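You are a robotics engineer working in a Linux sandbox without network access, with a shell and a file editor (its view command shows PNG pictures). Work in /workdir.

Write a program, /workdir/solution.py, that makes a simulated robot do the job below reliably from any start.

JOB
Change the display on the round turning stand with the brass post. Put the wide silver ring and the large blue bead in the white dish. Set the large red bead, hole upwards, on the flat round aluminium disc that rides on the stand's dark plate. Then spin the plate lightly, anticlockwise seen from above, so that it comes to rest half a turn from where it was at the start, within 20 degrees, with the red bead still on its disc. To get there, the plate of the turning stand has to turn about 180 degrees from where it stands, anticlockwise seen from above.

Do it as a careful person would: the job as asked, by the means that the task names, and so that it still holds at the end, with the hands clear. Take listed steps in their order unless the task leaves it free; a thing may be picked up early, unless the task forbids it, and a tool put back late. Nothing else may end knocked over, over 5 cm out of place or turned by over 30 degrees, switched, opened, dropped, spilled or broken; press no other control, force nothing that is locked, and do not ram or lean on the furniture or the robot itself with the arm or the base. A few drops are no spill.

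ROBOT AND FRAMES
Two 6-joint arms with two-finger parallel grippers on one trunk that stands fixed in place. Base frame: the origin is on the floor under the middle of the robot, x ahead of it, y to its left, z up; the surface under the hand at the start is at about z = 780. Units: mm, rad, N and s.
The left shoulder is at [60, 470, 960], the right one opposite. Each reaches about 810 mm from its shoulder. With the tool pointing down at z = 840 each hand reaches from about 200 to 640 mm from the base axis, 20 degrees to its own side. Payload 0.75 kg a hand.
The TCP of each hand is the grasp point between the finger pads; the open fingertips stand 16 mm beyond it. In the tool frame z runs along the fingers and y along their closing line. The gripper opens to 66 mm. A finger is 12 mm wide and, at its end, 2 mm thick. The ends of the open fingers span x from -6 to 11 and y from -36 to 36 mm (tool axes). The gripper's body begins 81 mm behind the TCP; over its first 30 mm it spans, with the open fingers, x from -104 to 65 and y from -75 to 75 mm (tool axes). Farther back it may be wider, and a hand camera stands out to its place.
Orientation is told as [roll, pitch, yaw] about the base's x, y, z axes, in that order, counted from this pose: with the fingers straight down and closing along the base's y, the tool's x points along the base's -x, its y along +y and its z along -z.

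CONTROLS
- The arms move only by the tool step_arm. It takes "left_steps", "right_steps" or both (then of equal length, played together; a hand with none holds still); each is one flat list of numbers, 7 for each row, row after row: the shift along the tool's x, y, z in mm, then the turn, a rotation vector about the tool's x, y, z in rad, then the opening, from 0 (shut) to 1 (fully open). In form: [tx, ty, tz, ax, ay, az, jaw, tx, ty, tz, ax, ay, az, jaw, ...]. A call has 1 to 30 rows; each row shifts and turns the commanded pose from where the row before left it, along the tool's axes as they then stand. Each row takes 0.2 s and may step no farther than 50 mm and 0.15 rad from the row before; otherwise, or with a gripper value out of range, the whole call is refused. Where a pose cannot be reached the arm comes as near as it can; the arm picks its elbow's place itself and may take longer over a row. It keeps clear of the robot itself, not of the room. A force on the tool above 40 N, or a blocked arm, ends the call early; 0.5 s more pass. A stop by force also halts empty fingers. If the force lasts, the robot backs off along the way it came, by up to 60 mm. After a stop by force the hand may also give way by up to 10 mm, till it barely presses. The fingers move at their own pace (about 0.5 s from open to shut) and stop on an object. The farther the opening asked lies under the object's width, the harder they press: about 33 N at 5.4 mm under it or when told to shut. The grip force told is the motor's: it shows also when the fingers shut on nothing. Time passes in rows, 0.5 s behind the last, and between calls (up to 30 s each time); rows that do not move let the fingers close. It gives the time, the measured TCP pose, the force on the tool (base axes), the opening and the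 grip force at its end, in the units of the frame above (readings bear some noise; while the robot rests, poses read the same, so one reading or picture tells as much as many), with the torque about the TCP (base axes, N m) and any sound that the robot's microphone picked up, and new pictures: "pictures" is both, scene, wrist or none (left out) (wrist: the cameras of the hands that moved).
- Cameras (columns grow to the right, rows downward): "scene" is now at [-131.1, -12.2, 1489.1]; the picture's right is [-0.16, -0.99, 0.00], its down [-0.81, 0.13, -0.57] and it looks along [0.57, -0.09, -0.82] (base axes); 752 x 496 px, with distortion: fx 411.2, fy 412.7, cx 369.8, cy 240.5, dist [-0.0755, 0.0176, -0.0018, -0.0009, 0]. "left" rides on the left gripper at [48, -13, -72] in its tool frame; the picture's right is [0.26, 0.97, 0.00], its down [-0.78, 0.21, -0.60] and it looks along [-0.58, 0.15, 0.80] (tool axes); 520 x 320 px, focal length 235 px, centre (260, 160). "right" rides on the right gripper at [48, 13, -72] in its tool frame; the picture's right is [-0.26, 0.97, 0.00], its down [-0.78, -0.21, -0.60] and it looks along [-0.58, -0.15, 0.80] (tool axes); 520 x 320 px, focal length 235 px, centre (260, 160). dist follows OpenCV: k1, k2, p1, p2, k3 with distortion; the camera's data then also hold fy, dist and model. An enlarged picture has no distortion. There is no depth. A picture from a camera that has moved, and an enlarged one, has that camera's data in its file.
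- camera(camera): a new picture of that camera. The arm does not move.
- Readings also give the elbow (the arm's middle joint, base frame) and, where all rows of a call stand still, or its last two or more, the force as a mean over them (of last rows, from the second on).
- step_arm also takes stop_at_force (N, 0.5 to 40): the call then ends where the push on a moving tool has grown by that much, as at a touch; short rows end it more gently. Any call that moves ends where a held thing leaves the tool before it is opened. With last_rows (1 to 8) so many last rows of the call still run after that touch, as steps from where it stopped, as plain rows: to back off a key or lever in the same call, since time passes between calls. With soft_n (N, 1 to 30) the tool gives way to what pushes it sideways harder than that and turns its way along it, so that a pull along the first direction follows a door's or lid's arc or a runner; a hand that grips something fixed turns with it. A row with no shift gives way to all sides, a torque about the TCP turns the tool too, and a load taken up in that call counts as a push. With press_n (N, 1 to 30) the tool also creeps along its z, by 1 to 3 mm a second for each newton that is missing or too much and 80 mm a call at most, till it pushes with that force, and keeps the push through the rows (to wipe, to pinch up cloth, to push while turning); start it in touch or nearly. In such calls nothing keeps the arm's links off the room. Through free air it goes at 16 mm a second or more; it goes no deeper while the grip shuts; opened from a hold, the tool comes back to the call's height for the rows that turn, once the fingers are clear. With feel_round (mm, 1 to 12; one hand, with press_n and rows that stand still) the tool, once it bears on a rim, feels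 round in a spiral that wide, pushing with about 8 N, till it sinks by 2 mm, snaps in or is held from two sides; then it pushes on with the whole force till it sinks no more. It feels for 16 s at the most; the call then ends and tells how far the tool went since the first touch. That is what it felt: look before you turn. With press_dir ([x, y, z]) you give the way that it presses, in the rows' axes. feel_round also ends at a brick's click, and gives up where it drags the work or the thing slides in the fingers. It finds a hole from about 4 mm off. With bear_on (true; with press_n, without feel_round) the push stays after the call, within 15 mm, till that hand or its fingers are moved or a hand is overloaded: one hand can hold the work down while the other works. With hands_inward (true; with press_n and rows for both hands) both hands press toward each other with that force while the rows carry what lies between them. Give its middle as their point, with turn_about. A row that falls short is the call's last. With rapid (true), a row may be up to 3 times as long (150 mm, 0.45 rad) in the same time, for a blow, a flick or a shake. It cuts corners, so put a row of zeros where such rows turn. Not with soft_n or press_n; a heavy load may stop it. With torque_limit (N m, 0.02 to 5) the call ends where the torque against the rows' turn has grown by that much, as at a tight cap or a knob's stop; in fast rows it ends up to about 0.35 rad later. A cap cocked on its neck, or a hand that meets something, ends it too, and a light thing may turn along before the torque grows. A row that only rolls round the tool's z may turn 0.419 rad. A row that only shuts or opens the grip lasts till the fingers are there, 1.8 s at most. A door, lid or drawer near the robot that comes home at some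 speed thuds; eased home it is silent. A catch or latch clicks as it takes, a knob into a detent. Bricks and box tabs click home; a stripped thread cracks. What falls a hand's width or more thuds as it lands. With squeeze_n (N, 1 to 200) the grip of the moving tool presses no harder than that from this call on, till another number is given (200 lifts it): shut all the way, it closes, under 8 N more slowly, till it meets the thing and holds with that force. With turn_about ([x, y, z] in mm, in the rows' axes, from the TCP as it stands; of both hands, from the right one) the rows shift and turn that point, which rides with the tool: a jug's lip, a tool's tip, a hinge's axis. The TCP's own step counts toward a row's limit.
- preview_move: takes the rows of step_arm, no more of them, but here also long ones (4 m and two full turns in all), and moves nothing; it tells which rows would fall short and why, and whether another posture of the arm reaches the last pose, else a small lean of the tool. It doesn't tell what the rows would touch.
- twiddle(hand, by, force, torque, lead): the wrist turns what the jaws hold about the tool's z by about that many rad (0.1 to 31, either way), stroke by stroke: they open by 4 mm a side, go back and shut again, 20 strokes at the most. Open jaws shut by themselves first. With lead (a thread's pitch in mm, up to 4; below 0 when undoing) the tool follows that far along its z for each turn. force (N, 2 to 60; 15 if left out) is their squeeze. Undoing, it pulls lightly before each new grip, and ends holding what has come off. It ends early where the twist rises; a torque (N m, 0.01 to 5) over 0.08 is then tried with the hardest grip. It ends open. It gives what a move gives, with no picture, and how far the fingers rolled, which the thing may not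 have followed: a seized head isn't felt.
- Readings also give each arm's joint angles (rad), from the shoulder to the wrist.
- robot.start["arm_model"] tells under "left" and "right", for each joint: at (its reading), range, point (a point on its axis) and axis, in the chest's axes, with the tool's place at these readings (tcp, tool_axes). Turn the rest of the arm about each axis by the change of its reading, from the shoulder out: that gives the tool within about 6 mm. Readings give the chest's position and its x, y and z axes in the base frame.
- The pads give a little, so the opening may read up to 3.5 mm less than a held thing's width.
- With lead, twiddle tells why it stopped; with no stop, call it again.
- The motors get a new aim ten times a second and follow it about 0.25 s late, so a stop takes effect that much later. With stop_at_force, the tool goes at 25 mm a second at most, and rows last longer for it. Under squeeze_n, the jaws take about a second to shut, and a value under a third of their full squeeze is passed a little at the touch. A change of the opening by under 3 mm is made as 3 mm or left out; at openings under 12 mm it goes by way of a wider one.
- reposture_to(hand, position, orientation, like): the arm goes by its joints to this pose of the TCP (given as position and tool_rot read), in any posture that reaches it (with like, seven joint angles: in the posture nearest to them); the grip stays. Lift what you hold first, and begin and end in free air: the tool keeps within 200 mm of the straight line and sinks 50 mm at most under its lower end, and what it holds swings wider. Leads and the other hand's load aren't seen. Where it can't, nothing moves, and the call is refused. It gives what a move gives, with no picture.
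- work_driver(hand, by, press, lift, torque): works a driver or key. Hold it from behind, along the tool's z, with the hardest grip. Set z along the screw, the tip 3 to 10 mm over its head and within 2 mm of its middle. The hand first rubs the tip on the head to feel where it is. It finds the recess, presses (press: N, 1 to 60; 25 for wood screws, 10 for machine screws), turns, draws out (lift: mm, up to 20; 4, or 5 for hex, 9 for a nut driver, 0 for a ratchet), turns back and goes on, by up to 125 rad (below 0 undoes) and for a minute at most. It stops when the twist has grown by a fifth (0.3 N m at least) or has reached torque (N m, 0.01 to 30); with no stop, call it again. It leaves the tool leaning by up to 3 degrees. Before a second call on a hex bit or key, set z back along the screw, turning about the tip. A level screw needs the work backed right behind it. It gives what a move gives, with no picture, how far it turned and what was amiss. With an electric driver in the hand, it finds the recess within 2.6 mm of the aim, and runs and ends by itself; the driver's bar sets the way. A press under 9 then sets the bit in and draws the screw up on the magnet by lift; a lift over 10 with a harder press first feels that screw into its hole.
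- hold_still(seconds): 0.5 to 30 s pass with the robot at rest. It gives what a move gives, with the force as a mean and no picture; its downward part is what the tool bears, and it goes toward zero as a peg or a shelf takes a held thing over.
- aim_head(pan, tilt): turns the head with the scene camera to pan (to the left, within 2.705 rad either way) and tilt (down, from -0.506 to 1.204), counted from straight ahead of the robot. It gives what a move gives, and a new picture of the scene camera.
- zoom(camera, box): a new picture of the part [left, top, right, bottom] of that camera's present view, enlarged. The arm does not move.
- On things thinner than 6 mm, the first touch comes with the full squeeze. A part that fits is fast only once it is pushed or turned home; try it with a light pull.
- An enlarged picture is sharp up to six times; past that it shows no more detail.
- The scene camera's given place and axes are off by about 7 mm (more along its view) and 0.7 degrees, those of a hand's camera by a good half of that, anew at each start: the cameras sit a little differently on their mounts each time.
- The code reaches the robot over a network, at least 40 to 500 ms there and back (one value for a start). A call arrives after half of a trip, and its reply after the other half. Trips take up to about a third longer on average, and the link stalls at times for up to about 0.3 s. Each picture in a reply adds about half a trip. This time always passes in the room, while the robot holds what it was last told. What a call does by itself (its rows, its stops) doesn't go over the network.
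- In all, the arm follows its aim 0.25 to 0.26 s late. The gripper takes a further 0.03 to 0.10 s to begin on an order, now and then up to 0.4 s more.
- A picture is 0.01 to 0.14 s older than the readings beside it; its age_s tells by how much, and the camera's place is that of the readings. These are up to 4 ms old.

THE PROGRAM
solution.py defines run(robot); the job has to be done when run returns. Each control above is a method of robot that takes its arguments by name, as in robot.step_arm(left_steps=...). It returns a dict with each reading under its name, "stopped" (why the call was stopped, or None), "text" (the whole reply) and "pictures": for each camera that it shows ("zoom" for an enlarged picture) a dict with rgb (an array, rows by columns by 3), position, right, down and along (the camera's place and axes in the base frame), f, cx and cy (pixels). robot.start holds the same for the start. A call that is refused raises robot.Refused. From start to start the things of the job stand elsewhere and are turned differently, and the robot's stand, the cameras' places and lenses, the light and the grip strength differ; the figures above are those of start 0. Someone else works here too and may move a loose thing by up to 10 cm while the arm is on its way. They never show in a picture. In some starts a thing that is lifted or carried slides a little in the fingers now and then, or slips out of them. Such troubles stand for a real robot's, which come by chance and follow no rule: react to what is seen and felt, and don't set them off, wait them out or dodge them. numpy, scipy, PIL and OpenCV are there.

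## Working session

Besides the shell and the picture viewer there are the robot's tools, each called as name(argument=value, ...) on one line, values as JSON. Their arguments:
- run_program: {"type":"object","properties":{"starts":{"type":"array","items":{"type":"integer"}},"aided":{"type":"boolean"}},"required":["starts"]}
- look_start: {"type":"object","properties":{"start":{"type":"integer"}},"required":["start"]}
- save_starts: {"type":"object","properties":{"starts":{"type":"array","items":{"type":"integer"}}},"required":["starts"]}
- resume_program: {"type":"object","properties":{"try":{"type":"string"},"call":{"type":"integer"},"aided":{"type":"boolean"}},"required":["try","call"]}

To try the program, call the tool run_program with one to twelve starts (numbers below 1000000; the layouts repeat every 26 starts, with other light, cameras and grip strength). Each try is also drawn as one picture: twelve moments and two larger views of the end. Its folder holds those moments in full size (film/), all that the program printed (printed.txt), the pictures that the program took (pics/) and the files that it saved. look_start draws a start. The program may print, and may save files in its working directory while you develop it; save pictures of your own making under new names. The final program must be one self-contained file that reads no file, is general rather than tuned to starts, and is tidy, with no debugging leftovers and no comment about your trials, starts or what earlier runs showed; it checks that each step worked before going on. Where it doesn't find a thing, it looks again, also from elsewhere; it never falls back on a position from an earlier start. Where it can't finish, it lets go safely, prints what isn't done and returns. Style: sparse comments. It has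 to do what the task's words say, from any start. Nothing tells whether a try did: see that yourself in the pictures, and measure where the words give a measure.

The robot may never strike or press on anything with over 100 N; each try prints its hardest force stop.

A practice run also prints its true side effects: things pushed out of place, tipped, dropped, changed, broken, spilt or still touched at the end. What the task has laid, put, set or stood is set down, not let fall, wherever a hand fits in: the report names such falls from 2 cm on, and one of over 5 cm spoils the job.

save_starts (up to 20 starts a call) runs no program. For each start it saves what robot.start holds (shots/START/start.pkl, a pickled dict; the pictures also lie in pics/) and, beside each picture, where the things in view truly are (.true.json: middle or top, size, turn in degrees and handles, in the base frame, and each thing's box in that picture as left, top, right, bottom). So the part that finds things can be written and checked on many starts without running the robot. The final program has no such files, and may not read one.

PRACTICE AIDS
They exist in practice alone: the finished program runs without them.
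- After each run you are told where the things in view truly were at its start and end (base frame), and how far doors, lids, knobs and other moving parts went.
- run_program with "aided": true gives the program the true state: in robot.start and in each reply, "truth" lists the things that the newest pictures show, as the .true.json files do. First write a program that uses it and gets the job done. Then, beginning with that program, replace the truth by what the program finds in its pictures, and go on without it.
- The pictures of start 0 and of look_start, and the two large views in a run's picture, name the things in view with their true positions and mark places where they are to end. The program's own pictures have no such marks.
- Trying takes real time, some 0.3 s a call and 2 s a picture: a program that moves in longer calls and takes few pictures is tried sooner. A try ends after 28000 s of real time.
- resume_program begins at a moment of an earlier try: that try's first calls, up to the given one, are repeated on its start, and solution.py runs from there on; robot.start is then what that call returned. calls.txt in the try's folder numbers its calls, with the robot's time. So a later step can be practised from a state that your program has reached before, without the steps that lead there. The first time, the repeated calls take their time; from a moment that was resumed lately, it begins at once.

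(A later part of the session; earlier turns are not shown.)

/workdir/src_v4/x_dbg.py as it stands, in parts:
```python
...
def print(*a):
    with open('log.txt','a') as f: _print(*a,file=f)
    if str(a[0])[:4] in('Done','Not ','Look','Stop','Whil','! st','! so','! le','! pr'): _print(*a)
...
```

run_program(starts=[245,234,247,226,227,228,229,230,231])

```text
start 245: the program ran to its end; ended at 269 s after 196 calls; force stops 0; side effects: none; picture: runs/031_start245/film.png
truly, at the start (base frame, mm): wide silver ring middle [460.0, 10.0, 815.0], turned 6.0 degrees; trinket dish middle [378.0, 221.0, 792.0], turned -41.0 degrees; large blue ceramic bead middle [402.0, 63.0, 819.0], turned -141.0 degrees; large red ceramic bead middle [355.0, -95.0, 787.0], turned 122.0 degrees; aluminium pendant blank middle [376.0, 1.0, 813.0], turned 131.0 degrees; plate of the turning stand middle [410.0, 0.0, 813.0], turned to -0.0 degrees (shut 0.0, open 360.0); start key of the UV lamp middle [615.0, 125.0, 869.0], slid to -0.0 (shut 0.0, open 2.0); turning display stand middle [410.0, 0.0, 790.0], turned -90.0 degrees; mould of pink resin gel middle [555.0, 300.0, 788.0], turned -90.0 degrees; tray of the UV lamp middle [615.0, 165.0, 802.0], slid to 0.0 (shut 0.0, open 92.0); UV resin lamp middle [645.0, 165.0, 824.0], turned -90.0 degrees; lever of the embossing press middle [627.0, 452.0, 1015.0], turned to -0.0 degrees (shut 0.0, open 76.0); silver flower link middle [609.0, -201.0, 789.0], turned -114.0 degrees; ram of the press middle [625.0, 490.0, 927.0], slid to -0.0 (shut 0.0, open 40.0); spool of rust brown waxed thread middle [660.0, -255.0, 805.0], turned -90.0 degrees
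truly, at the end (base frame, mm): wide silver ring middle [390.0, 208.0, 791.0], turned 67.0 degrees; trinket dish middle [378.0, 221.0, 792.0], turned -41.0 degrees; large blue ceramic bead middle [365.0, 233.0, 795.0], turned -130.0 degrees; large red ceramic bead middle [444.0, 2.0, 822.0], turned -82.0 degrees; aluminium pendant blank middle [444.0, 2.0, 813.0], turned -43.0 degrees; plate of the turning stand middle [410.0, 0.0, 813.0], turned to 184.9 degrees (shut 0.0, open 360.0); mould of pink resin gel middle [555.0, 300.0, 788.0], turned -90.0 degrees; brass bangle middle [380.0, -600.0, 784.0], turned -90.0 degrees; lever of the embossing press middle [627.0, 452.0, 1015.0], turned to -0.0 degrees (shut 0.0, open 76.0); ram of the press middle [625.0, 490.0, 927.0], slid to -0.0 (shut 0.0, open 40.0); turning display stand middle [410.0, 0.0, 790.0], turned -90.0 degrees; start key of the UV lamp middle [615.0, 125.0, 869.0], slid to -0.0 (shut 0.0, open 2.0); tray of the UV lamp middle [615.0, 165.0, 802.0], slid to 0.0 (shut 0.0, open 92.0); spool of purple and white waxed thread middle [661.0, -356.0, 805.0], turned -90.0 degrees; spool of rust brown waxed thread middle [660.0, -255.0, 805.0], turned -90.0 degrees; UV resin lamp middle [645.0, 165.0, 824.0], turned -90.0 degrees
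truly, parts that move: plate of the turning stand turns from 0 (shut) to 360 (open) degrees: -0 at the start, -8 to 184.9 on the way, 184.9 at the end; start key of the UV lamp slides from 0 (shut) to 2 (open) mm: -0 at the start, -0 to -0 on the way, -0 at the end; tray of the UV lamp slides from 0 (shut) to 92 (open) mm: 0 at the start, 0 to 0 on the way, 0 at the end; lever of the embossing press turns from 0 (shut) to 76 (open) degrees: -0 at the start, -0 to -0 on the way, -0 at the end; ram of the press slides from 0 (shut) to 40 (open) mm: -0 at the start, -0 to -0 on the way, -0 at the end
Done; the plate turned 185 degrees.

start 234: the program ran to its end; ended at 361 s after 286 calls; force stops 0; side effects: none; picture: runs/031_start234/film.png
truly, at the start (base frame, mm): wide silver ring middle [397.0, 33.0, 815.0], turned 145.0 degrees; trinket dish middle [385.0, 229.0, 792.0], turned -16.0 degrees; large blue ceramic bead middle [416.0, -17.0, 819.0], turned -19.0 degrees; large red ceramic bead middle [308.0, -96.0, 787.0], turned 121.0 degrees; aluminium pendant blank middle [321.0, 24.0, 813.0], turned 33.0 degrees; plate of the turning stand middle [360.0, 0.0, 813.0], turned to -0.0 degrees (shut 0.0, open 360.0); turning display stand middle [360.0, 0.0, 790.0], turned -90.0 degrees; silver flower link middle [559.0, -202.0, 789.0], turned -114.0 degrees; silver flower link middle [558.0, -215.0, 787.0], turned -48.0 degrees; silver flower link middle [572.0, -194.0, 788.0], turned -42.0 degrees; start key of the UV lamp middle [565.0, 125.0, 869.0], slid to -0.0 (shut 0.0, open 2.0); spool of rust brown waxed thread middle [610.0, -255.0, 805.0], turned -90.0 degrees; tray of the UV lamp middle [565.0, 165.0, 802.0], slid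 to 0.0 (shut 0.0, open 92.0); bead box middle [630.0, -300.0, 805.0], turned -90.0 degrees; UV resin lamp middle [595.0, 165.0, 824.0], turned -90.0 degrees; spool of purple and white waxed thread middle [611.0, -356.0, 805.0], turned -90.0 degrees
truly, at the end (base frame, mm): wide silver ring middle [396.0, 219.0, 791.0], turned -156.0 degrees; trinket dish middle [385.0, 229.0, 792.0], turned -16.0 degrees; large blue ceramic bead middle [371.0, 242.0, 795.0], turned -74.0 degrees; large red ceramic bead middle [385.0, 11.0, 822.0], turned -78.0 degrees; aluminium pendant blank middle [388.0, 12.0, 813.0], turned -145.0 degrees; plate of the turning stand middle [361.0, -1.0, 813.0], turned to 181.2 degrees (shut 0.0, open 360.0); mould of pink resin gel middle [505.0, 300.0, 788.0], turned -90.0 degrees; brass bangle middle [330.0, -600.0, 784.0], turned -90.0 degrees; lever of the embossing press middle [577.0, 452.0, 1015.0], turned to -0.0 degrees (shut 0.0, open 76.0); ram of the press middle [575.0, 490.0, 927.0], slid to -0.0 (shut 0.0, open 40.0); spool of purple and white waxed thread middle [611.0, -356.0, 805.0], turned -90.0 degrees; start key of the UV lamp middle [565.0, 125.0, 869.0], slid to -0.0 (shut 0.0, open 2.0); spool of rust brown waxed thread middle [610.0, -255.0, 805.0], turned -90.0 degrees; tray of the UV lamp middle [565.0, 165.0, 802.0], slid to 0.0 (shut 0.0, open 92.0); bead box middle [630.0, -300.0, 805.0], turned -90.0 degrees; turning display stand middle [361.0, -1.0, 790.0], turned -90.0 degrees
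truly, parts that move: plate of the turning stand turns from 0 (shut) to 360 (open) degrees: -0 at the start, -6.7 to 181.2 on the way, 181.2 at the end; start key of the UV lamp slides from 0 (shut) to 2 (open) mm: -0 at the start, -0 to -0 on the way, -0 at the end; tray of the UV lamp slides from 0 (shut) to 92 (open) mm: 0 at the start, 0 to 0 on the way, 0 at the end; lever of the embossing press turns from 0 (shut) to 76 (open) degrees: -0 at the start, -0 to -0 on the way, -0 at the end; ram of the press slides from 0 (shut) to 40 (open) mm: -0 at the start, -0 to -0 on the way, -0 at the end
Looking again, because the blue bead is not seen where it was
Looking again, because the blue bead is not seen where it was
Done; the plate turned 181 degrees.

start 247: the program ran to its end; ended at 235 s after 195 calls; force stops 0; side effects: none; picture: runs/031_start247/film.png
truly, at the start (base frame, mm): wide silver ring middle [351.0, 27.0, 815.0], turned 7.0 degrees; trinket dish middle [350.0, 221.0, 792.0], turned -175.0 degrees; large blue ceramic bead middle [400.0, -11.0, 819.0], turned -75.0 degrees; large red ceramic bead middle [329.0, -162.0, 787.0], turned 152.0 degrees; aluminium pendant blank middle [323.0, -18.0, 813.0], turned 61.0 degrees; plate of the turning stand middle [360.0, 0.0, 813.0], turned to 0.0 degrees (shut 0.0, open 360.0); turning display stand middle [360.0, 0.0, 790.0], turned -90.0 degrees; start key of the UV lamp middle [565.0, 125.0, 869.0], slid to -0.0 (shut 0.0, open 2.0); tray of the UV lamp middle [565.0, 165.0, 802.0], slid to 0.0 (shut 0.0, open 92.0); UV resin lamp middle [595.0, 165.0, 824.0], turned -90.0 degrees; mould of pink resin gel middle [505.0, 300.0, 788.0], turned -90.0 degrees; spool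 of rust brown waxed thread middle [610.0, -255.0, 805.0], turned -90.0 degrees; bead box middle [630.0, -300.0, 805.0], turned -90.0 degrees; spool of purple and white waxed thread middle [611.0, -356.0, 805.0], turned -90.0 degrees; spool of black waxed thread middle [651.0, -278.0, 804.0], turned -90.0 degrees
truly, at the end (base frame, mm): wide silver ring middle [358.0, 212.0, 791.0], turned 26.0 degrees; trinket dish middle [350.0, 221.0, 792.0], turned -175.0 degrees; large blue ceramic bead middle [351.0, 237.0, 795.0], turned 156.0 degrees; large red ceramic bead middle [396.0, 12.0, 822.0], turned -52.0 degrees; aluminium pendant blank middle [398.0, 14.0, 813.0], turned -124.0 degrees; plate of the turning stand middle [360.0, -1.0, 813.0], turned to 154.3 degrees (shut 0.0, open 360.0); mould of pink resin gel middle [505.0, 300.0, 788.0], turned -90.0 degrees; lever of the embossing press middle [577.0, 452.0, 1015.0], turned to -0.0 degrees (shut 0.0, open 76.0); ram of the press middle [575.0, 490.0, 927.0], slid to -0.0 (shut 0.0, open 40.0); brass bangle middle [330.0, -600.0, 784.0], turned -90.0 degrees; spool of purple and white waxed thread middle [611.0, -356.0, 805.0], turned -90.0 degrees; spool of rust brown waxed thread middle [610.0, -255.0, 805.0], turned -90.0 degrees; start key of the UV lamp middle [565.0, 125.0, 869.0], slid to -0.0 (shut 0.0, open 2.0); tray of the UV lamp middle [565.0, 165.0, 802.0], slid to 0.0 (shut 0.0, open 92.0); turning display stand middle [360.0, -1.0, 790.0], turned -69.0 degrees; bead box middle [630.0, -300.0, 805.0], turned -90.0 degrees
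truly, parts that move: plate of the turning stand turns from 0 (shut) to 360 (open) degrees: 0 at the start, 0 to 154.3 on the way, 154.3 at the end; start key of the UV lamp slides from 0 (shut) to 2 (open) mm: -0 at the start, -0 to -0 on the way, -0 at the end; tray of the UV lamp slides from 0 (shut) to 92 (open) mm: 0 at the start, 0 to 0 on the way, 0 at the end; lever of the embossing press turns from 0 (shut) to 76 (open) degrees: -0 at the start, -0 to -0 on the way, -0 at the end; ram of the press slides from 0 (shut) to 40 (open) mm: -0 at the start, -0 to -0 on the way, -0 at the end
Done; the plate turned 175 degrees.

start 226: the program ran to its end; ended at 312 s after 238 calls; force stops 0; side effects: none; picture: runs/031_start226/film.png
truly, at the start (base frame, mm): wide silver ring middle [416.0, 15.0, 815.0], turned 88.0 degrees; trinket dish middle [324.0, 206.0, 792.0], turned 49.0 degrees; large blue ceramic bead middle [387.0, -49.0, 819.0], turned 60.0 degrees; large red ceramic bead middle [332.0, -126.0, 787.0], turned 94.0 degrees; aluminium pendant blank middle [329.0, -11.0, 813.0], turned -104.0 degrees; plate of the turning stand middle [360.0, 0.0, 813.0], turned to -0.0 degrees (shut 0.0, open 360.0); turning display stand middle [360.0, 0.0, 790.0], turned -90.0 degrees; start key of the UV lamp middle [565.0, 125.0, 869.0], slid to -0.0 (shut 0.0, open 2.0); tray of the UV lamp middle [565.0, 165.0, 802.0], slid to 0.0 (shut 0.0, open 92.0); UV resin lamp middle [595.0, 165.0, 824.0], turned -90.0 degrees; mould of pink resin gel middle [505.0, 300.0, 788.0], turned -90.0 degrees; silver flower link middle [559.0, -202.0, 789.0], turned -114.0 degrees; silver flower link middle [558.0, -215.0, 787.0], turned -48.0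 degrees; lever of the embossing press middle [577.0, 452.0, 1015.0], turned to -0.0 degrees (shut 0.0, open 76.0); spool of rust brown waxed thread middle [610.0, -255.0, 805.0], turned -90.0 degrees; bead box middle [630.0, -300.0, 805.0], turned -90.0 degrees
truly, at the end (base frame, mm): wide silver ring middle [336.0, 192.0, 791.0], turned 150.0 degrees; trinket dish middle [324.0, 206.0, 792.0], turned 49.0 degrees; large blue ceramic bead middle [312.0, 214.0, 795.0], turned 114.0 degrees; large red ceramic bead middle [390.0, 7.0, 822.0], turned -123.0 degrees; aluminium pendant blank middle [391.0, 8.0, 813.0], turned 70.0 degrees; plate of the turning stand middle [359.0, 0.0, 813.0], turned to 174.0 degrees (shut 0.0, open 360.0); mould of pink resin gel middle [505.0, 300.0, 788.0], turned -90.0 degrees; lever of the embossing press middle [577.0, 452.0, 1015.0], turned to -0.0 degrees (shut 0.0, open 76.0); ram of the press middle [575.0, 490.0, 927.0], slid to -0.0 (shut 0.0, open 40.0); brass bangle middle [330.0, -600.0, 784.0], turned -90.0 degrees; silver flower link middle [559.0, -202.0, 789.0], turned -114.0 degrees; spool of purple and white waxed thread middle [611.0, -356.0, 805.0], turned -90.0 degrees; silver flower link middle [572.0, -194.0, 788.0], turned -42.0 degrees; start key of the UV lamp middle [565.0, 125.0, 869.0], slid to -0.0 (shut 0.0, open 2.0); spool of rust brown waxed thread middle [610.0, -255.0, 805.0], turned -90.0 degrees; tray of the UV lamp middle [565.0, 165.0, 802.0], slid to 0.0 (shut 0.0, open 92.0)
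truly, parts that move: plate of the turning stand turns from 0 (shut) to 360 (open) degrees: -0 at the start, -5.4 to 174 on the way, 174 at the end; start key of the UV lamp slides from 0 (shut) to 2 (open) mm: -0 at the start, -0 to -0 on the way, -0 at the end; tray of the UV lamp slides from 0 (shut) to 92 (open) mm: 0 at the start, 0 to 0 on the way, 0 at the end; lever of the embossing press turns from 0 (shut) to 76 (open) degrees: -0 at the start, -0 to -0 on the way, -0 at the end; ram of the press slides from 0 (shut) to 40 (open) mm: -0 at the start, -0 to -0 on the way, -0 at the end
Done; the plate turned 174 degrees.

start 227: the program ran to its end; ended at 253 s after 227 calls; force stops 0; side effects: none; picture: runs/031_start227/film.png
truly, at the start (base frame, mm): wide silver ring middle [329.0, 49.0, 815.0], turned -91.0 degrees; trinket dish middle [317.0, 183.0, 792.0], turned -5.0 degrees; large blue ceramic bead middle [397.0, -16.0, 819.0], turned -7.0 degrees; large red ceramic bead middle [275.0, -148.0, 787.0], turned -88.0 degrees; aluminium pendant blank middle [333.0, -17.0, 813.0], turned 175.0 degrees; plate of the turning stand middle [360.0, 0.0, 813.0], turned to 0.0 degrees (shut 0.0, open 360.0); turning display stand middle [360.0, 0.0, 790.0], turned -90.0 degrees; start key of the UV lamp middle [565.0, 125.0, 869.0], slid to -0.0 (shut 0.0, open 2.0); tray of the UV lamp middle [565.0, 165.0, 802.0], slid to 0.0 (shut 0.0, open 92.0); UV resin lamp middle [595.0, 165.0, 824.0], turned -90.0 degrees; mould of pink resin gel middle [505.0, 300.0, 788.0], turned -90.0 degrees; silver flower link middle [559.0, -201.0, 789.0], turned -114.0 degrees; silver flower link middle [558.0, -215.0, 787.0], turned -48.0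 degrees; silver flower link middle [572.0, -194.0, 788.0], turned -42.0 degrees; spool of rust brown waxed thread middle [610.0, -255.0, 805.0], turned -90.0 degrees; bead box middle [630.0, -300.0, 805.0], turned -90.0 degrees
truly, at the end (base frame, mm): wide silver ring middle [308.0, 193.0, 791.0], turned -84.0 degrees; trinket dish middle [317.0, 183.0, 792.0], turned -5.0 degrees; large blue ceramic bead middle [331.0, 169.0, 795.0], turned -45.0 degrees; large red ceramic bead middle [387.0, 12.0, 822.0], turned 64.0 degrees; aluminium pendant blank middle [389.0, 13.0, 813.0], turned -11.0 degrees; plate of the turning stand middle [360.0, -1.0, 813.0], turned to 173.3 degrees (shut 0.0, open 360.0); mould of pink resin gel middle [505.0, 300.0, 788.0], turned -90.0 degrees; lever of the embossing press middle [577.0, 452.0, 1015.0], turned to -0.0 degrees (shut 0.0, open 76.0); brass bangle middle [330.0, -600.0, 784.0], turned -90.0 degrees; ram of the press middle [575.0, 490.0, 927.0], slid to -0.0 (shut 0.0, open 40.0); start key of the UV lamp middle [565.0, 125.0, 869.0], slid to -0.0 (shut 0.0, open 2.0); tray of the UV lamp middle [565.0, 165.0, 802.0], slid to 0.0 (shut 0.0, open 92.0); spool of purple and white waxed thread middle [611.0, -356.0, 805.0], turned -90.0 degrees; UV resin lamp middle [595.0, 165.0, 824.0], turned -90.0 degrees; spool of rust brown waxed thread middle [610.0, -255.0, 805.0], turned -90.0 degrees; turning display stand middle [360.0, -1.0, 790.0], turned -90.0 degrees
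truly, parts that move: plate of the turning stand turns from 0 (shut) to 360 (open) degrees: 0 at the start, -4.5 to 173.3 on the way, 173.3 at the end; start key of the UV lamp slides from 0 (shut) to 2 (open) mm: -0 at the start, -0 to -0 on the way, -0 at the end; tray of the UV lamp slides from 0 (shut) to 92 (open) mm: 0 at the start, 0 to 0 on the way, 0 at the end; lever of the embossing press turns from 0 (shut) to 76 (open) degrees: -0 at the start, -0 to -0 on the way, -0 at the end; ram of the press slides from 0 (shut) to 40 (open) mm: -0 at the start, -0 to -0 on the way, -0 at the end
Done; the plate turned 174 degrees.

start 228: the program ran to its end; ended at 266 s after 197 calls; force stops 0; side effects: none; picture: runs/031_start228/film.png
truly, at the start (base frame, mm): wide silver ring middle [403.0, -84.0, 815.0], turned 115.0 degrees; trinket dish middle [287.0, 52.0, 792.0], turned -5.0 degrees; large blue ceramic bead middle [349.0, -68.0, 819.0], turned -37.0 degrees; large red ceramic bead middle [281.0, -194.0, 787.0], turned -111.0 degrees; aluminium pendant blank middle [310.0, -110.0, 813.0], turned -164.0 degrees; plate of the turning stand middle [360.0, -100.0, 813.0], turned to -0.0 degrees (shut 0.0, open 360.0); turning display stand middle [360.0, -100.0, 790.0], turned -90.0 degrees; start key of the UV lamp middle [565.0, 25.0, 869.0], slid to -0.0 (shut 0.0, open 2.0); tray of the UV lamp middle [565.0, 65.0, 802.0], slid to 0.0 (shut 0.0, open 92.0); UV resin lamp middle [595.0, 65.0, 824.0], turned -90.0 degrees; mould of pink resin gel middle [505.0, 200.0, 788.0], turned -90.0 degrees; silver flower link middle [559.0, -302.0, 789.0], turned -114.0 degrees; spool of rust brown waxed thread middle [610.0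, -355.0, 805.0], turned -90.0 degrees; spool of purple and white waxed thread middle [611.0, -456.0, 805.0], turned -90.0 degrees; silver flower link middle [572.0, -294.0, 788.0], turned -42.0 degrees; bead box middle [630.0, -400.0, 805.0], turned -90.0 degrees
truly, at the end (base frame, mm): wide silver ring middle [277.0, 63.0, 791.0], turned 50.0 degrees; trinket dish middle [286.0, 49.0, 792.0], turned -5.0 degrees; large blue ceramic bead middle [288.0, 29.0, 795.0], turned -40.0 degrees; large red ceramic bead middle [408.0, -94.0, 822.0], turned 49.0 degrees; aluminium pendant blank middle [410.0, -92.0, 813.0], turned 15.0 degrees; plate of the turning stand middle [359.0, -101.0, 813.0], turned to 179.8 degrees (shut 0.0, open 360.0); lever of the embossing press middle [577.0, 352.0, 1015.0], turned to -0.0 degrees (shut 0.0, open 76.0); ram of the press middle [575.0, 390.0, 927.0], slid to -0.0 (shut 0.0, open 40.0); turning display stand middle [359.0, -101.0, 790.0], turned -90.0 degrees; mould of pink resin gel middle [505.0, 200.0, 788.0], turned -90.0 degrees; silver flower link middle [559.0, -302.0, 789.0], turned -114.0 degrees; spool of rust brown waxed thread middle [610.0, -355.0, 805.0], turned -90.0 degrees; spool of purple and white waxed thread middle [611.0, -456.0, 805.0], turned -90.0 degrees; bead box middle [630.0, -400.0, 805.0], turned -90.0 degrees; brass bangle middle [330.0, -700.0, 784.0], turned -90.0 degrees; spool of black waxed thread middle [651.0, -378.0, 804.0], turned -90.0 degrees
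truly, parts that move: plate of the turning stand turns from 0 (shut) to 360 (open) degrees: -0 at the start, -0.4 to 179.8 on the way, 179.8 at the end; start key of the UV lamp slides from 0 (shut) to 2 (open) mm: -0 at the start, -0 to -0 on the way, -0 at the end; tray of the UV lamp slides from 0 (shut) to 92 (open) mm: 0 at the start, 0 to 0 on the way, 0 at the end; lever of the embossing press turns from 0 (shut) to 76 (open) degrees: -0 at the start, -0 to -0 on the way, -0 at the end; ram of the press slides from 0 (shut) to 40 (open) mm: -0 at the start, -0 to -0 on the way, -0 at the end
Done; the plate turned 180 degrees.

start 229: the program ran to its end; ended at 267 s after 238 calls; force stops 0; side effects: none; picture: runs/031_start229/film.png
truly, at the start (base frame, mm): wide silver ring middle [337.0, -4.0, 815.0], turned -171.0 degrees; trinket dish middle [380.0, 163.0, 792.0], turned -10.0 degrees; large blue ceramic bead middle [361.0, -74.0, 819.0], turned -95.0 degrees; large red ceramic bead middle [325.0, -259.0, 787.0], turned 131.0 degrees; aluminium pendant blank middle [322.0, -61.0, 813.0], turned -127.0 degrees; plate of the turning stand middle [360.0, -50.0, 813.0], turned to 0.0 degrees (shut 0.0, open 360.0); turning display stand middle [360.0, -50.0, 790.0], turned -90.0 degrees; start key of the UV lamp middle [565.0, 75.0, 869.0], slid to -0.0 (shut 0.0, open 2.0); silver flower link middle [559.0, -252.0, 789.0], turned -114.0 degrees; silver flower link middle [558.0, -265.0, 787.0], turned -48.0 degrees; tray of the UV lamp middle [565.0, 115.0, 802.0], slid to 0.0 (shut 0.0, open 92.0); silver flower link middle [572.0, -244.0, 788.0], turned -42.0 degrees; UV resin lamp middle [595.0, 115.0, 824.0], turned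 -90.0 degrees; spool of rust brown waxed thread middle [610.0, -305.0, 805.0], turned -90.0 degrees; mould of pink resin gel middle [505.0, 250.0, 788.0], turned -90.0 degrees; bead box middle [630.0, -350.0, 805.0], turned -90.0 degrees
truly, at the end (base frame, mm): wide silver ring middle [371.0, 173.0, 791.0], turned -155.0 degrees; trinket dish middle [380.0, 163.0, 792.0], turned -10.0 degrees; large blue ceramic bead middle [394.0, 149.0, 795.0], turned -164.0 degrees; large red ceramic bead middle [393.0, -40.0, 822.0], turned -69.0 degrees; aluminium pendant blank middle [396.0, -38.0, 813.0], turned 57.0 degrees; plate of the turning stand middle [359.0, -51.0, 813.0], turned to 182.6 degrees (shut 0.0, open 360.0); mould of pink resin gel middle [505.0, 250.0, 788.0], turned -90.0 degrees; lever of the embossing press middle [577.0, 402.0, 1015.0], turned to -0.0 degrees (shut 0.0, open 76.0); ram of the press middle [575.0, 440.0, 927.0], slid to -0.0 (shut 0.0, open 40.0); silver flower link middle [559.0, -252.0, 789.0], turned -114.0 degrees; turning display stand middle [359.0, -51.0, 790.0], turned -89.0 degrees; brass bangle middle [330.0, -650.0, 784.0], turned -90.0 degrees; spool of rust brown waxed thread middle [610.0, -305.0, 805.0], turned -90.0 degrees; spool of purple and white waxed thread middle [611.0, -406.0, 805.0], turned -90.0 degrees; bead box middle [630.0, -350.0, 805.0], turned -90.0 degrees; tray of the UV lamp middle [565.0, 115.0, 802.0], slid to 0.0 (shut 0.0, open 92.0)
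truly, parts that move: plate of the turning stand turns from 0 (shut) to 360 (open) degrees: 0 at the start, -2.7 to 182.6 on the way, 182.6 at the end; start key of the UV lamp slides from 0 (shut) to 2 (open) mm: -0 at the start, -0 to -0 on the way, -0 at the end; tray of the UV lamp slides from 0 (shut) to 92 (open) mm: 0 at the start, 0 to 0 on the way, 0 at the end; lever of the embossing press turns from 0 (shut) to 76 (open) degrees: -0 at the start, -0 to -0 on the way, -0 at the end; ram of the press slides from 0 (shut) to 40 (open) mm: -0 at the start, -0 to -0 on the way, -0 at the end
Done; the plate turned 183 degrees.

start 230: the program ran to its end; ended at 345 s after 239 calls; force stops 0; side effects: none; picture: runs/031_start230/film.png
truly, at the start (base frame, mm): wide silver ring middle [409.0, -46.0, 815.0], turned -46.0 degrees; trinket dish middle [448.0, 110.0, 792.0], turned -92.0 degrees; large blue ceramic bead middle [359.0, -89.0, 819.0], turned 62.0 degrees; large red ceramic bead middle [339.0, -199.0, 787.0], turned -59.0 degrees; aluminium pendant blank middle [317.0, -20.0, 813.0], turned -95.0 degrees; plate of the turning stand middle [360.0, -50.0, 813.0], turned to -0.0 degrees (shut 0.0, open 360.0); turning display stand middle [360.0, -50.0, 790.0], turned -90.0 degrees; start key of the UV lamp middle [565.0, 75.0, 869.0], slid to -0.0 (shut 0.0, open 2.0); tray of the UV lamp middle [565.0, 115.0, 802.0], slid to 0.0 (shut 0.0, open 92.0); UV resin lamp middle [595.0, 115.0, 824.0], turned -90.0 degrees; mould of pink resin gel middle [505.0, 250.0, 788.0], turned -90.0 degrees; lever of the embossing press middle [577.0, 402.0, 1015.0], turned to -0.0 degrees (shut 0.0, open 76.0); ram of the press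 middle [575.0, 440.0, 927.0], slid to -0.0 (shut 0.0, open 40.0); order card middle [695.0, -95.0, 784.0], turned -90.0 degrees
truly, at the end (base frame, mm): wide silver ring middle [463.0, 94.0, 791.0], turned 26.0 degrees; trinket dish middle [448.0, 109.0, 792.0], turned -93.0 degrees; large blue ceramic bead middle [435.0, 121.0, 795.0], turned 89.0 degrees; large red ceramic bead middle [401.0, -82.0, 822.0], turned 57.0 degrees; aluminium pendant blank middle [403.0, -81.0, 813.0], turned 85.0 degrees; plate of the turning stand middle [360.0, -50.0, 813.0], turned to 178.4 degrees (shut 0.0, open 360.0); lever of the embossing press middle [577.0, 402.0, 1015.0], turned to -0.0 degrees (shut 0.0, open 76.0); mould of pink resin gel middle [505.0, 250.0, 788.0], turned -90.0 degrees; ram of the press middle [575.0, 440.0, 927.0], slid to -0.0 (shut 0.0, open 40.0); turning display stand middle [360.0, -50.0, 790.0], turned -90.0 degrees; brass bangle middle [330.0, -650.0, 784.0], turned -90.0 degrees; spool of rust brown waxed thread middle [610.0, -305.0, 805.0], turned -90.0 degrees; spool of purple and white waxed thread middle [611.0, -406.0, 805.0], turned -90.0 degrees; bead box middle [630.0, -350.0, 805.0], turned -90.0 degrees; tray of the UV lamp middle [565.0, 115.0, 802.0], slid to 0.0 (shut 0.0, open 92.0); start key of the UV lamp middle [565.0, 75.0, 869.0], slid to -0.0 (shut 0.0, open 2.0)
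truly, parts that move: plate of the turning stand turns from 0 (shut) to 360 (open) degrees: -0 at the start, -12.2 to 178.4 on the way, 178.4 at the end; start key of the UV lamp slides from 0 (shut) to 2 (open) mm: -0 at the start, -0 to -0 on the way, -0 at the end; tray of the UV lamp slides from 0 (shut) to 92 (open) mm: 0 at the start, 0 to 0 on the way, 0 at the end; lever of the embossing press turns from 0 (shut) to 76 (open) degrees: -0 at the start, -0 to -0 on the way, -0 at the end; ram of the press slides from 0 (shut) to 40 (open) mm: -0 at the start, -0 to -0 on the way, -0 at the end
Done; the plate turned 179 degrees.

start 231: the program ran to its end; ended at 288 s after 255 calls; force stops 0; side effects: none; picture: runs/031_start231/film.png
truly, at the start (base frame, mm): wide silver ring middle [425.0, 3.0, 815.0], turned -171.0 degrees; trinket dish middle [357.0, 144.0, 792.0], turned -118.0 degrees; large blue ceramic bead middle [405.0, -72.0, 819.0], turned 3.0 degrees; large red ceramic bead middle [323.0, -274.0, 787.0], turned 110.0 degrees; aluminium pendant blank middle [357.0, -62.0, 813.0], turned 80.0 degrees; plate of the turning stand middle [410.0, -50.0, 813.0], turned to 0.0 degrees (shut 0.0, open 360.0); turning display stand middle [410.0, -50.0, 790.0], turned -90.0 degrees; start key of the UV lamp middle [615.0, 75.0, 869.0], slid to -0.0 (shut 0.0, open 2.0); mould of pink resin gel middle [555.0, 250.0, 788.0], turned -90.0 degrees; tray of the UV lamp middle [615.0, 115.0, 802.0], slid to 0.0 (shut 0.0, open 92.0); UV resin lamp middle [645.0, 115.0, 824.0], turned -90.0 degrees; lever of the embossing press middle [627.0, 402.0, 1015.0], turned to -0.0 degrees (shut 0.0, open 76.0); spool of rust brown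 waxed thread middle [660.0, -305.0, 805.0], turned -90.0 degrees; ram of the press middle [625.0, 440.0, 927.0], slid to -0.0 (shut 0.0, open 40.0)
truly, at the end (base frame, mm): wide silver ring middle [365.0, 135.0, 791.0], turned -153.0 degrees; trinket dish middle [357.0, 144.0, 792.0], turned -118.0 degrees; large blue ceramic bead middle [348.0, 152.0, 795.0], turned -32.0 degrees; large red ceramic bead middle [462.0, -47.0, 822.0], turned -73.0 degrees; aluminium pendant blank middle [464.0, -46.0, 813.0], turned -108.0 degrees; plate of the turning stand middle [410.0, -50.0, 813.0], turned to 171.6 degrees (shut 0.0, open 360.0); mould of pink resin gel middle [555.0, 250.0, 788.0], turned -90.0 degrees; lever of the embossing press middle [627.0, 402.0, 1015.0], turned to -0.0 degrees (shut 0.0, open 76.0); ram of the press middle [625.0, 440.0, 927.0], slid to -0.0 (shut 0.0, open 40.0); turning display stand middle [410.0, -50.0, 790.0], turned -90.0 degrees; brass bangle middle [380.0, -650.0, 784.0], turned -90.0 degrees; spool of rust brown waxed thread middle [660.0, -305.0, 805.0], turned -90.0 degrees; spool of purple and white waxed thread middle [661.0, -406.0, 805.0], turned -90.0 degrees; tray of the UV lamp middle [615.0, 115.0, 802.0], slid to 0.0 (shut 0.0, open 92.0); bead box middle [680.0, -350.0, 805.0], turned -90.0 degrees; start key of the UV lamp middle [615.0, 75.0, 869.0], slid to -0.0 (shut 0.0, open 2.0)
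truly, parts that move: plate of the turning stand turns from 0 (shut) to 360 (open) degrees: 0 at the start, -2.5 to 171.6 on the way, 171.6 at the end; start key of the UV lamp slides from 0 (shut) to 2 (open) mm: -0 at the start, -0 to -0 on the way, -0 at the end; tray of the UV lamp slides from 0 (shut) to 92 (open) mm: 0 at the start, 0 to 0 on the way, 0 at the end; lever of the embossing press turns from 0 (shut) to 76 (open) degrees: -0 at the start, -0 to -0 on the way, -0 at the end; ram of the press slides from 0 (shut) to 40 (open) mm: -0 at the start, -0 to -0 on the way, -0 at the end
Done; the plate turned 172 degrees.
```

```bash
cd /workdir; tail -32 runs/031_start247/calls.txt | cut -c1-200; ls runs/031_start247/pics | grep png | tail -14 | tr '\n' ' '; ls runs/031_start247/film; cat src/x_knob.py
```

```text
164 194.5 s zoom
165 194.7 s zoom
166 195.2 s preview_move
167 198.6 s step_arm
168 199.4 s step_arm
169 199.6 s preview_move
170 201.4 s step_arm
171 202.2 s step_arm
172 202.5 s preview_move
173 204.3 s step_arm
174 204.4 s preview_move
175 205.8 s step_arm
176 205.9 s preview_move
177 207.3 s step_arm
178 207.4 s preview_move
179 208.8 s step_arm
180 211.3 s step_arm
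181 213.9 s step_arm
182 214.0 s preview_move
183 216.2 s step_arm
184 216.3 s preview_move
185 222.7 s step_arm
186 223.8 s aim_head
187 224.0 s zoom
188 224.2 s zoom
189 224.9 s zoom
190 225.2 s preview_move
191 229.2 s step_arm
192 230.0 s step_arm
193 230.3 s zoom
194 230.6 s preview_move
195 234.6 s step_arm
163_right.png 172_right.png 175_right.png 188_scene.png 189_zoom.png 190_zoom.png 193_right.png 196_right.png 213_scene.png 214_zoom.png 215_zoom.png 216_zoom.png 219_left.png 220_zoom.png 00_0s.png
01_14s.png
02_37s.png
03_54s.png
04_71s.png
05_83s.png
06_103s.png
07_129s.png
08_150s.png
09_178s.png
10_206s.png
11_235s.png

def look(hand,C,first=False):
    pic=hand.snap(); L=np.linalg.cholesky(hand.doubt)
    hid=lambda v,P: hand.hides(v,P)|behind_post(v,P,C)
    def model(x): u=hand.view(pic,hand.errors+L@x); return u,stand_outline(u,C)
    v=hand.view(pic); sh=best_shift(v,stand_outline(v,C)[:1],45 if first else 16,2,hid,2.5)
    G=np.stack([(hand.view(pic,hand.errors+L[:,k]*.01).project(C)-v.project(C))/.01 for k in range(12)],1)
    x,cov,n=fit(model,np.ones(12),8,hid,G.T@np.linalg.solve(G@G.T+np.eye(2),sh))
    a=hand.pose(); hand.errors=hand.errors+L@x; hand.doubt=L@cov@L.T
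def plate(r): return [t['now'] for t in r['truth'] if t['name'].startswith('plate')]
def red(r): return [(t['name'][:10],t['centre']) for t in r['truth'] if t['name'][:7] in('large b','alumini','turning')]
def run(robot):
    np.set_printoptions(precision=1,suppress=True,linewidth=200)
    T={t['name']:np.array(t['centre']) for t in robot.start['truth']}; C=at(T['plate of the turning stand'],812)
    H=[Hand(robot,n) for n in('left','right')]
    for h in H: h.move(np.array([280,h.sign*340,960,0.3,0,np.pi]))
    h=H[1];h.find_lens()
    for k,(d,side,pitch) in enumerate([((-30,-50,150),4.3,0.1),((-20,-10,130),3.3,0.1),((0,0,112),3.14,0)]):
        p=np.r_[C+d,pitch,0,side]; h.move(p); print('err',(h.pose()-p)[:3],h.sag*1000,h.slack*1000); look(h,C,k==0)
    def grip(side):
        p=np.r_[C+[0,0,112]+4*heading(np.array(side)),0,0,side]; h.set_jaw(44); h.move(p)
        for z in(108,92,78):
            p[2]=812+z
            for i in range(3):
                h.move(p,step=10); pass
                if norm((h.pose()-p)[:3])<1:break
            if z==108: look(h,C)
        r=h.set_jaw(0,squeeze_n=10,pictures='wrist'); print('G',r['right_opening'],r['right_finger_force'],plate(r),r['stopped'])
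        return p
    def watch():
        for i in range(2):
            r=robot.hold_still(seconds=0.5); print('S   ',r['clock'],plate(r))
    p=grip(1.6)
    def show(tag,r,last=[0]):
        now=plate(r)[0]; print('S',tag,'t',r['clock'],'turned',round((now-last[0]+180)%360-180,1),r['stopped'],r['right_opening']); last[0]=now
    for ws,n in (([.2]*5+[0]*3,7),([.45]*3,1),([.45]*4,2),([.45]*5,3),([.45]*7,5),([0,0,.45,.45,.45],3),([0,0,0,.45,.45],3),([.45]*3+[0]*2,3),([.45]*3+[0]*3,4),([.45]*4,3),
                 ([.1]*5,3),([.2]*5,3),([.3]*5,3),([.45]*5,3),([.45]*5,3)):
        rows=[[0,0,0,0,0,-w,0 if i<n else 44/66] for i,w in enumerate(ws)]
        t0=h.set_jaw(0)['clock']
        r=h.step(rows,rapid=True,pictures='wrist'); show((ws,n,t0),r)
        k=8; r=h.step([[0,0,0,0,0,0,44/66]]*2+[[0,0,0,0,0,sum(ws)/k,44/66]]*k,pictures='wrist'); show('   back',r)
        h.set_jaw(0)
```

View /workdir/runs/031_start247/film.png

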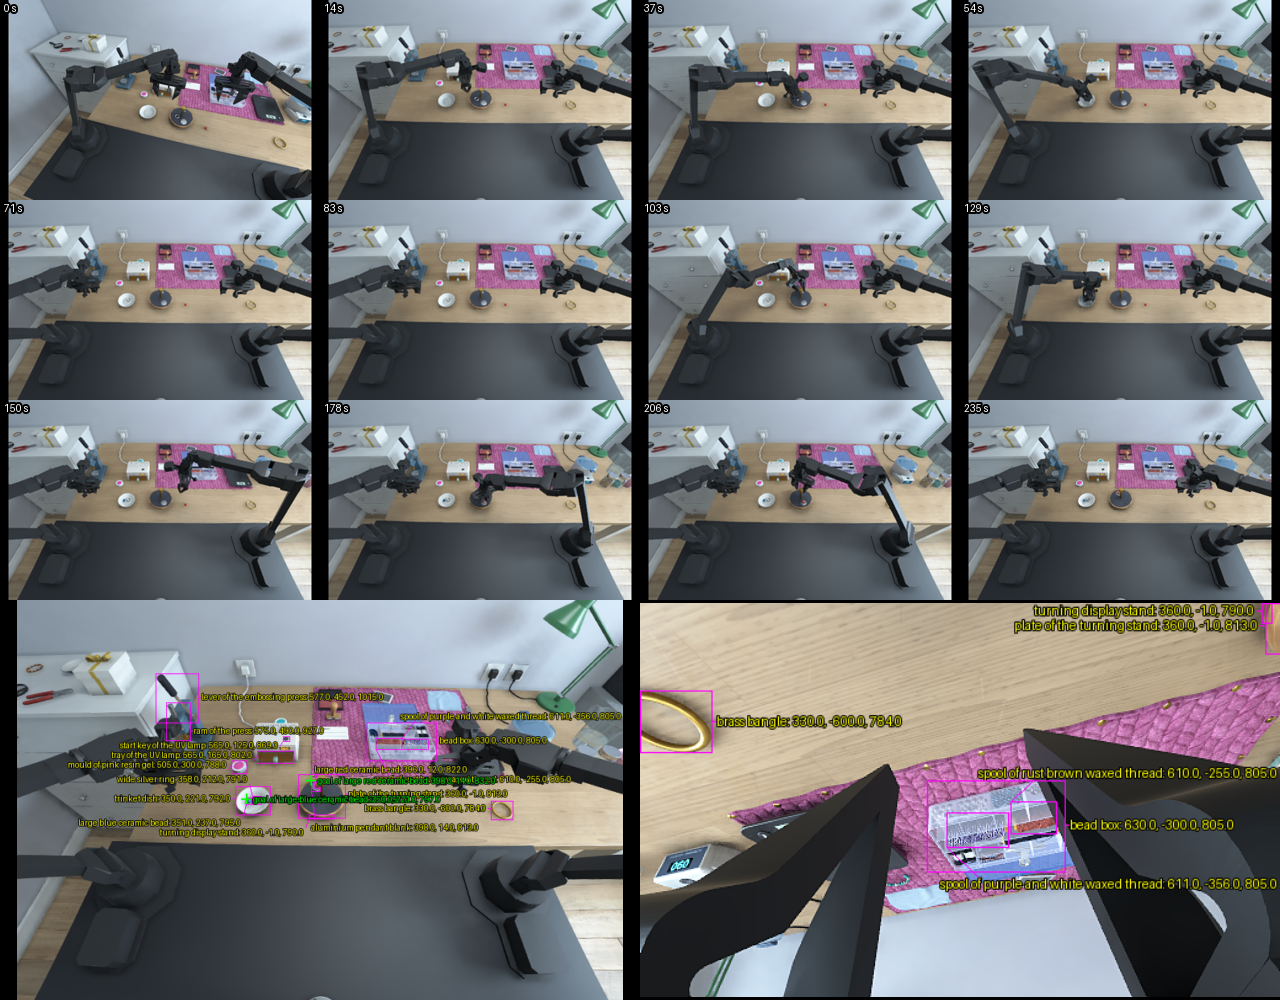

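```bash
cd /workdir; grep -h "turning display stand" -r runs/031_start247/printed.txt | head -1 | cut -c1-100; cat > solution.py <<'E'
import numpy as np
def show(tag,r):
    T={t['name']:t for t in r.get('truth',[])}
    s=T.get('turning display stand',{}); p=T.get('plate of the turning stand',{})
    print(tag,'pos',r['right_position'],'rot',r['right_tool_rot'],'F',r['right_contact_force'],'open',r['right_opening'],r['right_finger_force'],'| base',{k:s[k] for k in s if k not in('name','box','size')},'plate',p.get('centre'),p.get('now'),p.get('tilt'))
def run(robot):
    r=robot.step_arm(right_steps=[0,0,0,0,0,0,46/66],pictures='both'); show('before',r)
    r=robot.step_arm(right_steps=[0,0,0,0,0,0,0]*2,squeeze_n=10,pictures='both'); show('shut',r)
    for i in range(7):
        r=robot.step_arm(right_steps=[0,0,0,0,0,-0.449,0],rapid=True,pictures='both'); show(i,r)
    r=robot.step_arm(right_steps=[0,0,0,0,0,0,46/66]*2,pictures='both'); show('open',r)
E
```

```text
(no output)
```

resume_program(try="031_start247", call=179, aided=true)

```text
start 247: the program ran to its end; ended at 220 s after 10 calls; force stops 0; side effects: none; picture: runs/032_start247/film.png
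truly, at the start (base frame, mm): wide silver ring middle [351.0, 27.0, 815.0], turned 7.0 degrees; trinket dish middle [350.0, 221.0, 792.0], turned -175.0 degrees; large blue ceramic bead middle [400.0, -11.0, 819.0], turned -75.0 degrees; large red ceramic bead middle [329.0, -162.0, 787.0], turned 152.0 degrees; aluminium pendant blank middle [323.0, -18.0, 813.0], turned 61.0 degrees; plate of the turning stand middle [360.0, 0.0, 813.0], turned to 0.0 degrees (shut 0.0, open 360.0); turning display stand middle [360.0, 0.0, 790.0], turned -90.0 degrees; start key of the UV lamp middle [565.0, 125.0, 869.0], slid to -0.0 (shut 0.0, open 2.0); tray of the UV lamp middle [565.0, 165.0, 802.0], slid to 0.0 (shut 0.0, open 92.0); UV resin lamp middle [595.0, 165.0, 824.0], turned -90.0 degrees; mould of pink resin gel middle [505.0, 300.0, 788.0], turned -90.0 degrees; spool of rust brown waxed thread middle [610.0, -255.0, 805.0], turned -90.0 degrees; bead box middle [630.0, -300.0, 805.0], turned -90.0 degrees; spool of purple and white waxed thread middle [611.0, -356.0, 805.0], turned -90.0 degrees; spool of black waxed thread middle [651.0, -278.0, 804.0], turned -90.0 degrees
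truly, at the end (base frame, mm): wide silver ring middle [358.0, 212.0, 791.0], turned 26.0 degrees; trinket dish middle [350.0, 221.0, 792.0], turned -175.0 degrees; large blue ceramic bead middle [351.0, 237.0, 795.0], turned 156.0 degrees; large red ceramic bead middle [394.0, 16.0, 822.0], turned -46.0 degrees; aluminium pendant blank middle [397.0, 18.0, 813.0], turned -118.0 degrees; plate of the turning stand middle [360.0, -1.0, 813.0], turned to 157.4 degrees (shut 0.0, open 360.0); turning display stand middle [360.0, -1.0, 790.0], turned -66.0 degrees; start key of the UV lamp middle [565.0, 125.0, 869.0], slid to -0.0 (shut 0.0, open 2.0); tray of the UV lamp middle [565.0, 165.0, 802.0], slid to 0.0 (shut 0.0, open 92.0); mould of pink resin gel middle [505.0, 300.0, 788.0], turned -90.0 degrees; UV resin lamp middle [595.0, 165.0, 824.0], turned -90.0 degrees; lever of the embossing press middle [577.0, 452.0, 1015.0], turned to -0.0 degrees (shut 0.0, open 76.0); ram of the press middle [575.0, 490.0, 927.0], slid to -0.0 (shut 0.0, open 40.0); order card middle [695.0, -45.0, 784.0], turned -90.0 degrees; spool of rust brown waxed thread middle [610.0, -255.0, 805.0], turned -90.0 degrees; blue tape measure middle [667.0, -204.0, 793.0], its own corners [[672.0, -205.0, 787.0], [678.0, -194.0, 787.0], [678.0, -193.0, 800.0], [672.0, -205.0, 800.0]], 14% lying open
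truly, parts that move: plate of the turning stand turns from 0 (shut) to 360 (open) degrees: 0 at the start, 0 to 157.4 on the way, 157.4 at the end; start key of the UV lamp slides from 0 (shut) to 2 (open) mm: -0 at the start, -0 to -0 on the way, -0 at the end; tray of the UV lamp slides from 0 (shut) to 92 (open) mm: 0 at the start, 0 to 0 on the way, 0 at the end; lever of the embossing press turns from 0 (shut) to 76 (open) degrees: -0 at the start, -0 to -0 on the way, -0 at the end; ram of the press slides from 0 (shut) to 40 (open) mm: -0 at the start, -0 to -0 on the way, -0 at the end; bead scale tare button slides from 0 (shut) to 2 (open) mm: -0 at the start, -0 to -0 on the way, -0 at the end
before pos [355.7, 7.5, 900.3] rot [0.035, -0.019, -0.581] F [12.2, 20.6, 2.5] open 45.9 0.1 | base {'centre': [360.0, 0.0, 790.0], 'yaw': -90.0, 'tilt': 0, 'foot_top_z': [780.0, 800.0]} plate [360.0, 0.0, 813.0] 1.2 None
shut pos [354.7, 6.3, 902.9] rot [0.026, -0.018, -0.581] F [-15.1, -24.2, -11.4] open 23.8 9.6 | base {'centre': [359.0, -2.0, 792.0], 'yaw': -90.0, 'tilt': 0, 'foot_top_z': [781.0, 802.0]} plate [359.0, -1.0, 815.0] 1.3 None
0 pos [355.4, 7.1, 902.3] rot [0.021, -0.03, -0.15] F [6.6, 10.4, 1.8] open 23.8 9.8 | base {'centre': [360.0, -1.0, 790.0], 'yaw': -71.0, 'tilt': 0, 'foot_top_z': [780.0, 801.0]} plate [360.0, -1.0, 814.0] 7.0 None
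1 pos [355.1, 6.6, 902.0] rot [0.003, -0.035, 0.302] F [-13.8, -21.5, -11.1] open 23.8 10.0 | base {'centre': [360.0, -1.0, 790.0], 'yaw': -70.0, 'tilt': 0, 'foot_top_z': [780.0, 800.0]} plate [360.0, -1.0, 813.0] 31.7 None
2 pos [355.2, 7.0, 902.2] rot [-0.012, -0.035, 0.757] F [-4.8, -7.5, -5.0] open 23.8 9.3 | base {'centre': [360.0, -1.0, 790.0], 'yaw': -66.0, 'tilt': 0, 'foot_top_z': [780.0, 800.0]} plate [360.0, -1.0, 813.0] 54.2 None
3 pos [355.0, 7.2, 902.3] rot [-0.028, -0.026, 1.21] F [7.6, 11.8, -0.3] open 23.8 10.3 | base {'centre': [360.0, -1.0, 790.0], 'yaw': -66.0, 'tilt': 0, 'foot_top_z': [780.0, 800.0]} plate [360.0, -1.0, 813.0] 80.0 None
4 pos [355.0, 7.2, 902.3] rot [-0.035, -0.013, 1.655] F [11.9, 18.8, 3.1] open 23.8 9.9 | base {'centre': [360.0, -1.0, 790.0], 'yaw': -66.0, 'tilt': 0, 'foot_top_z': [780.0, 800.0]} plate [360.0, -1.0, 813.0] 105.5 None
5 pos [355.0, 7.3, 902.1] rot [-0.037, 0.004, 2.098] F [5.6, 10.7, 1.2] open 23.8 10.2 | base {'centre': [360.0, -1.0, 790.0], 'yaw': -66.0, 'tilt': 0, 'foot_top_z': [780.0, 800.0]} plate [360.0, -1.0, 813.0] 131.0 None
6 pos [354.8, 7.1, 902.2] rot [-0.029, 0.019, 2.55] F [-5.7, -10.8, -7.0] open 23.8 9.9 | base {'centre': [360.0, -1.0, 790.0], 'yaw': -66.0, 'tilt': 0, 'foot_top_z': [780.0, 800.0]} plate [360.0, -1.0, 813.0] 157.0 None
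open pos [354.8, 7.1, 902.3] rot [-0.03, 0.019, 2.559] F [2.5, 5.2, -1.5] open 45.6 0.1 | base {'centre': [360.0, -1.0, 790.0], 'yaw': -66.0, 'tilt': 0, 'foot_top_z': [780.0, 800.0]} plate [360.0, -1.0, 813.0] 157.4 None
```

```bash
cd /workdir; cat > solution.py <<'E'
import numpy as np
def show(tag,r):
    T={t['name']:t for t in r.get('truth',[])}
    s=T.get('turning display stand',{}); p=T.get('plate of the turning stand',{})
    print(tag,r['clock'],r['right_position'],r['right_joint angles'],'F',r['right_contact_force'],r['right_opening'],'|',s.get('centre'),s.get('yaw'),s.get('foot_top_z'),p.get('now'))
def run(robot):
    show('start',robot.start)
    for i in range(6):
        r=robot.step_arm(right_steps=[0,0,0,0,0,0,46/66]); show('still',r)
    r=robot.step_arm(right_steps=[0,0,0,0,0,0,0]*2,squeeze_n=10,pictures='wrist'); show('shut',r)
    for i in range(6):
        r=robot.step_arm(right_steps=[0,0,1.5,0,0,0,0],pictures='wrist'); show('down',r)
E
```

```text
(no output)
```

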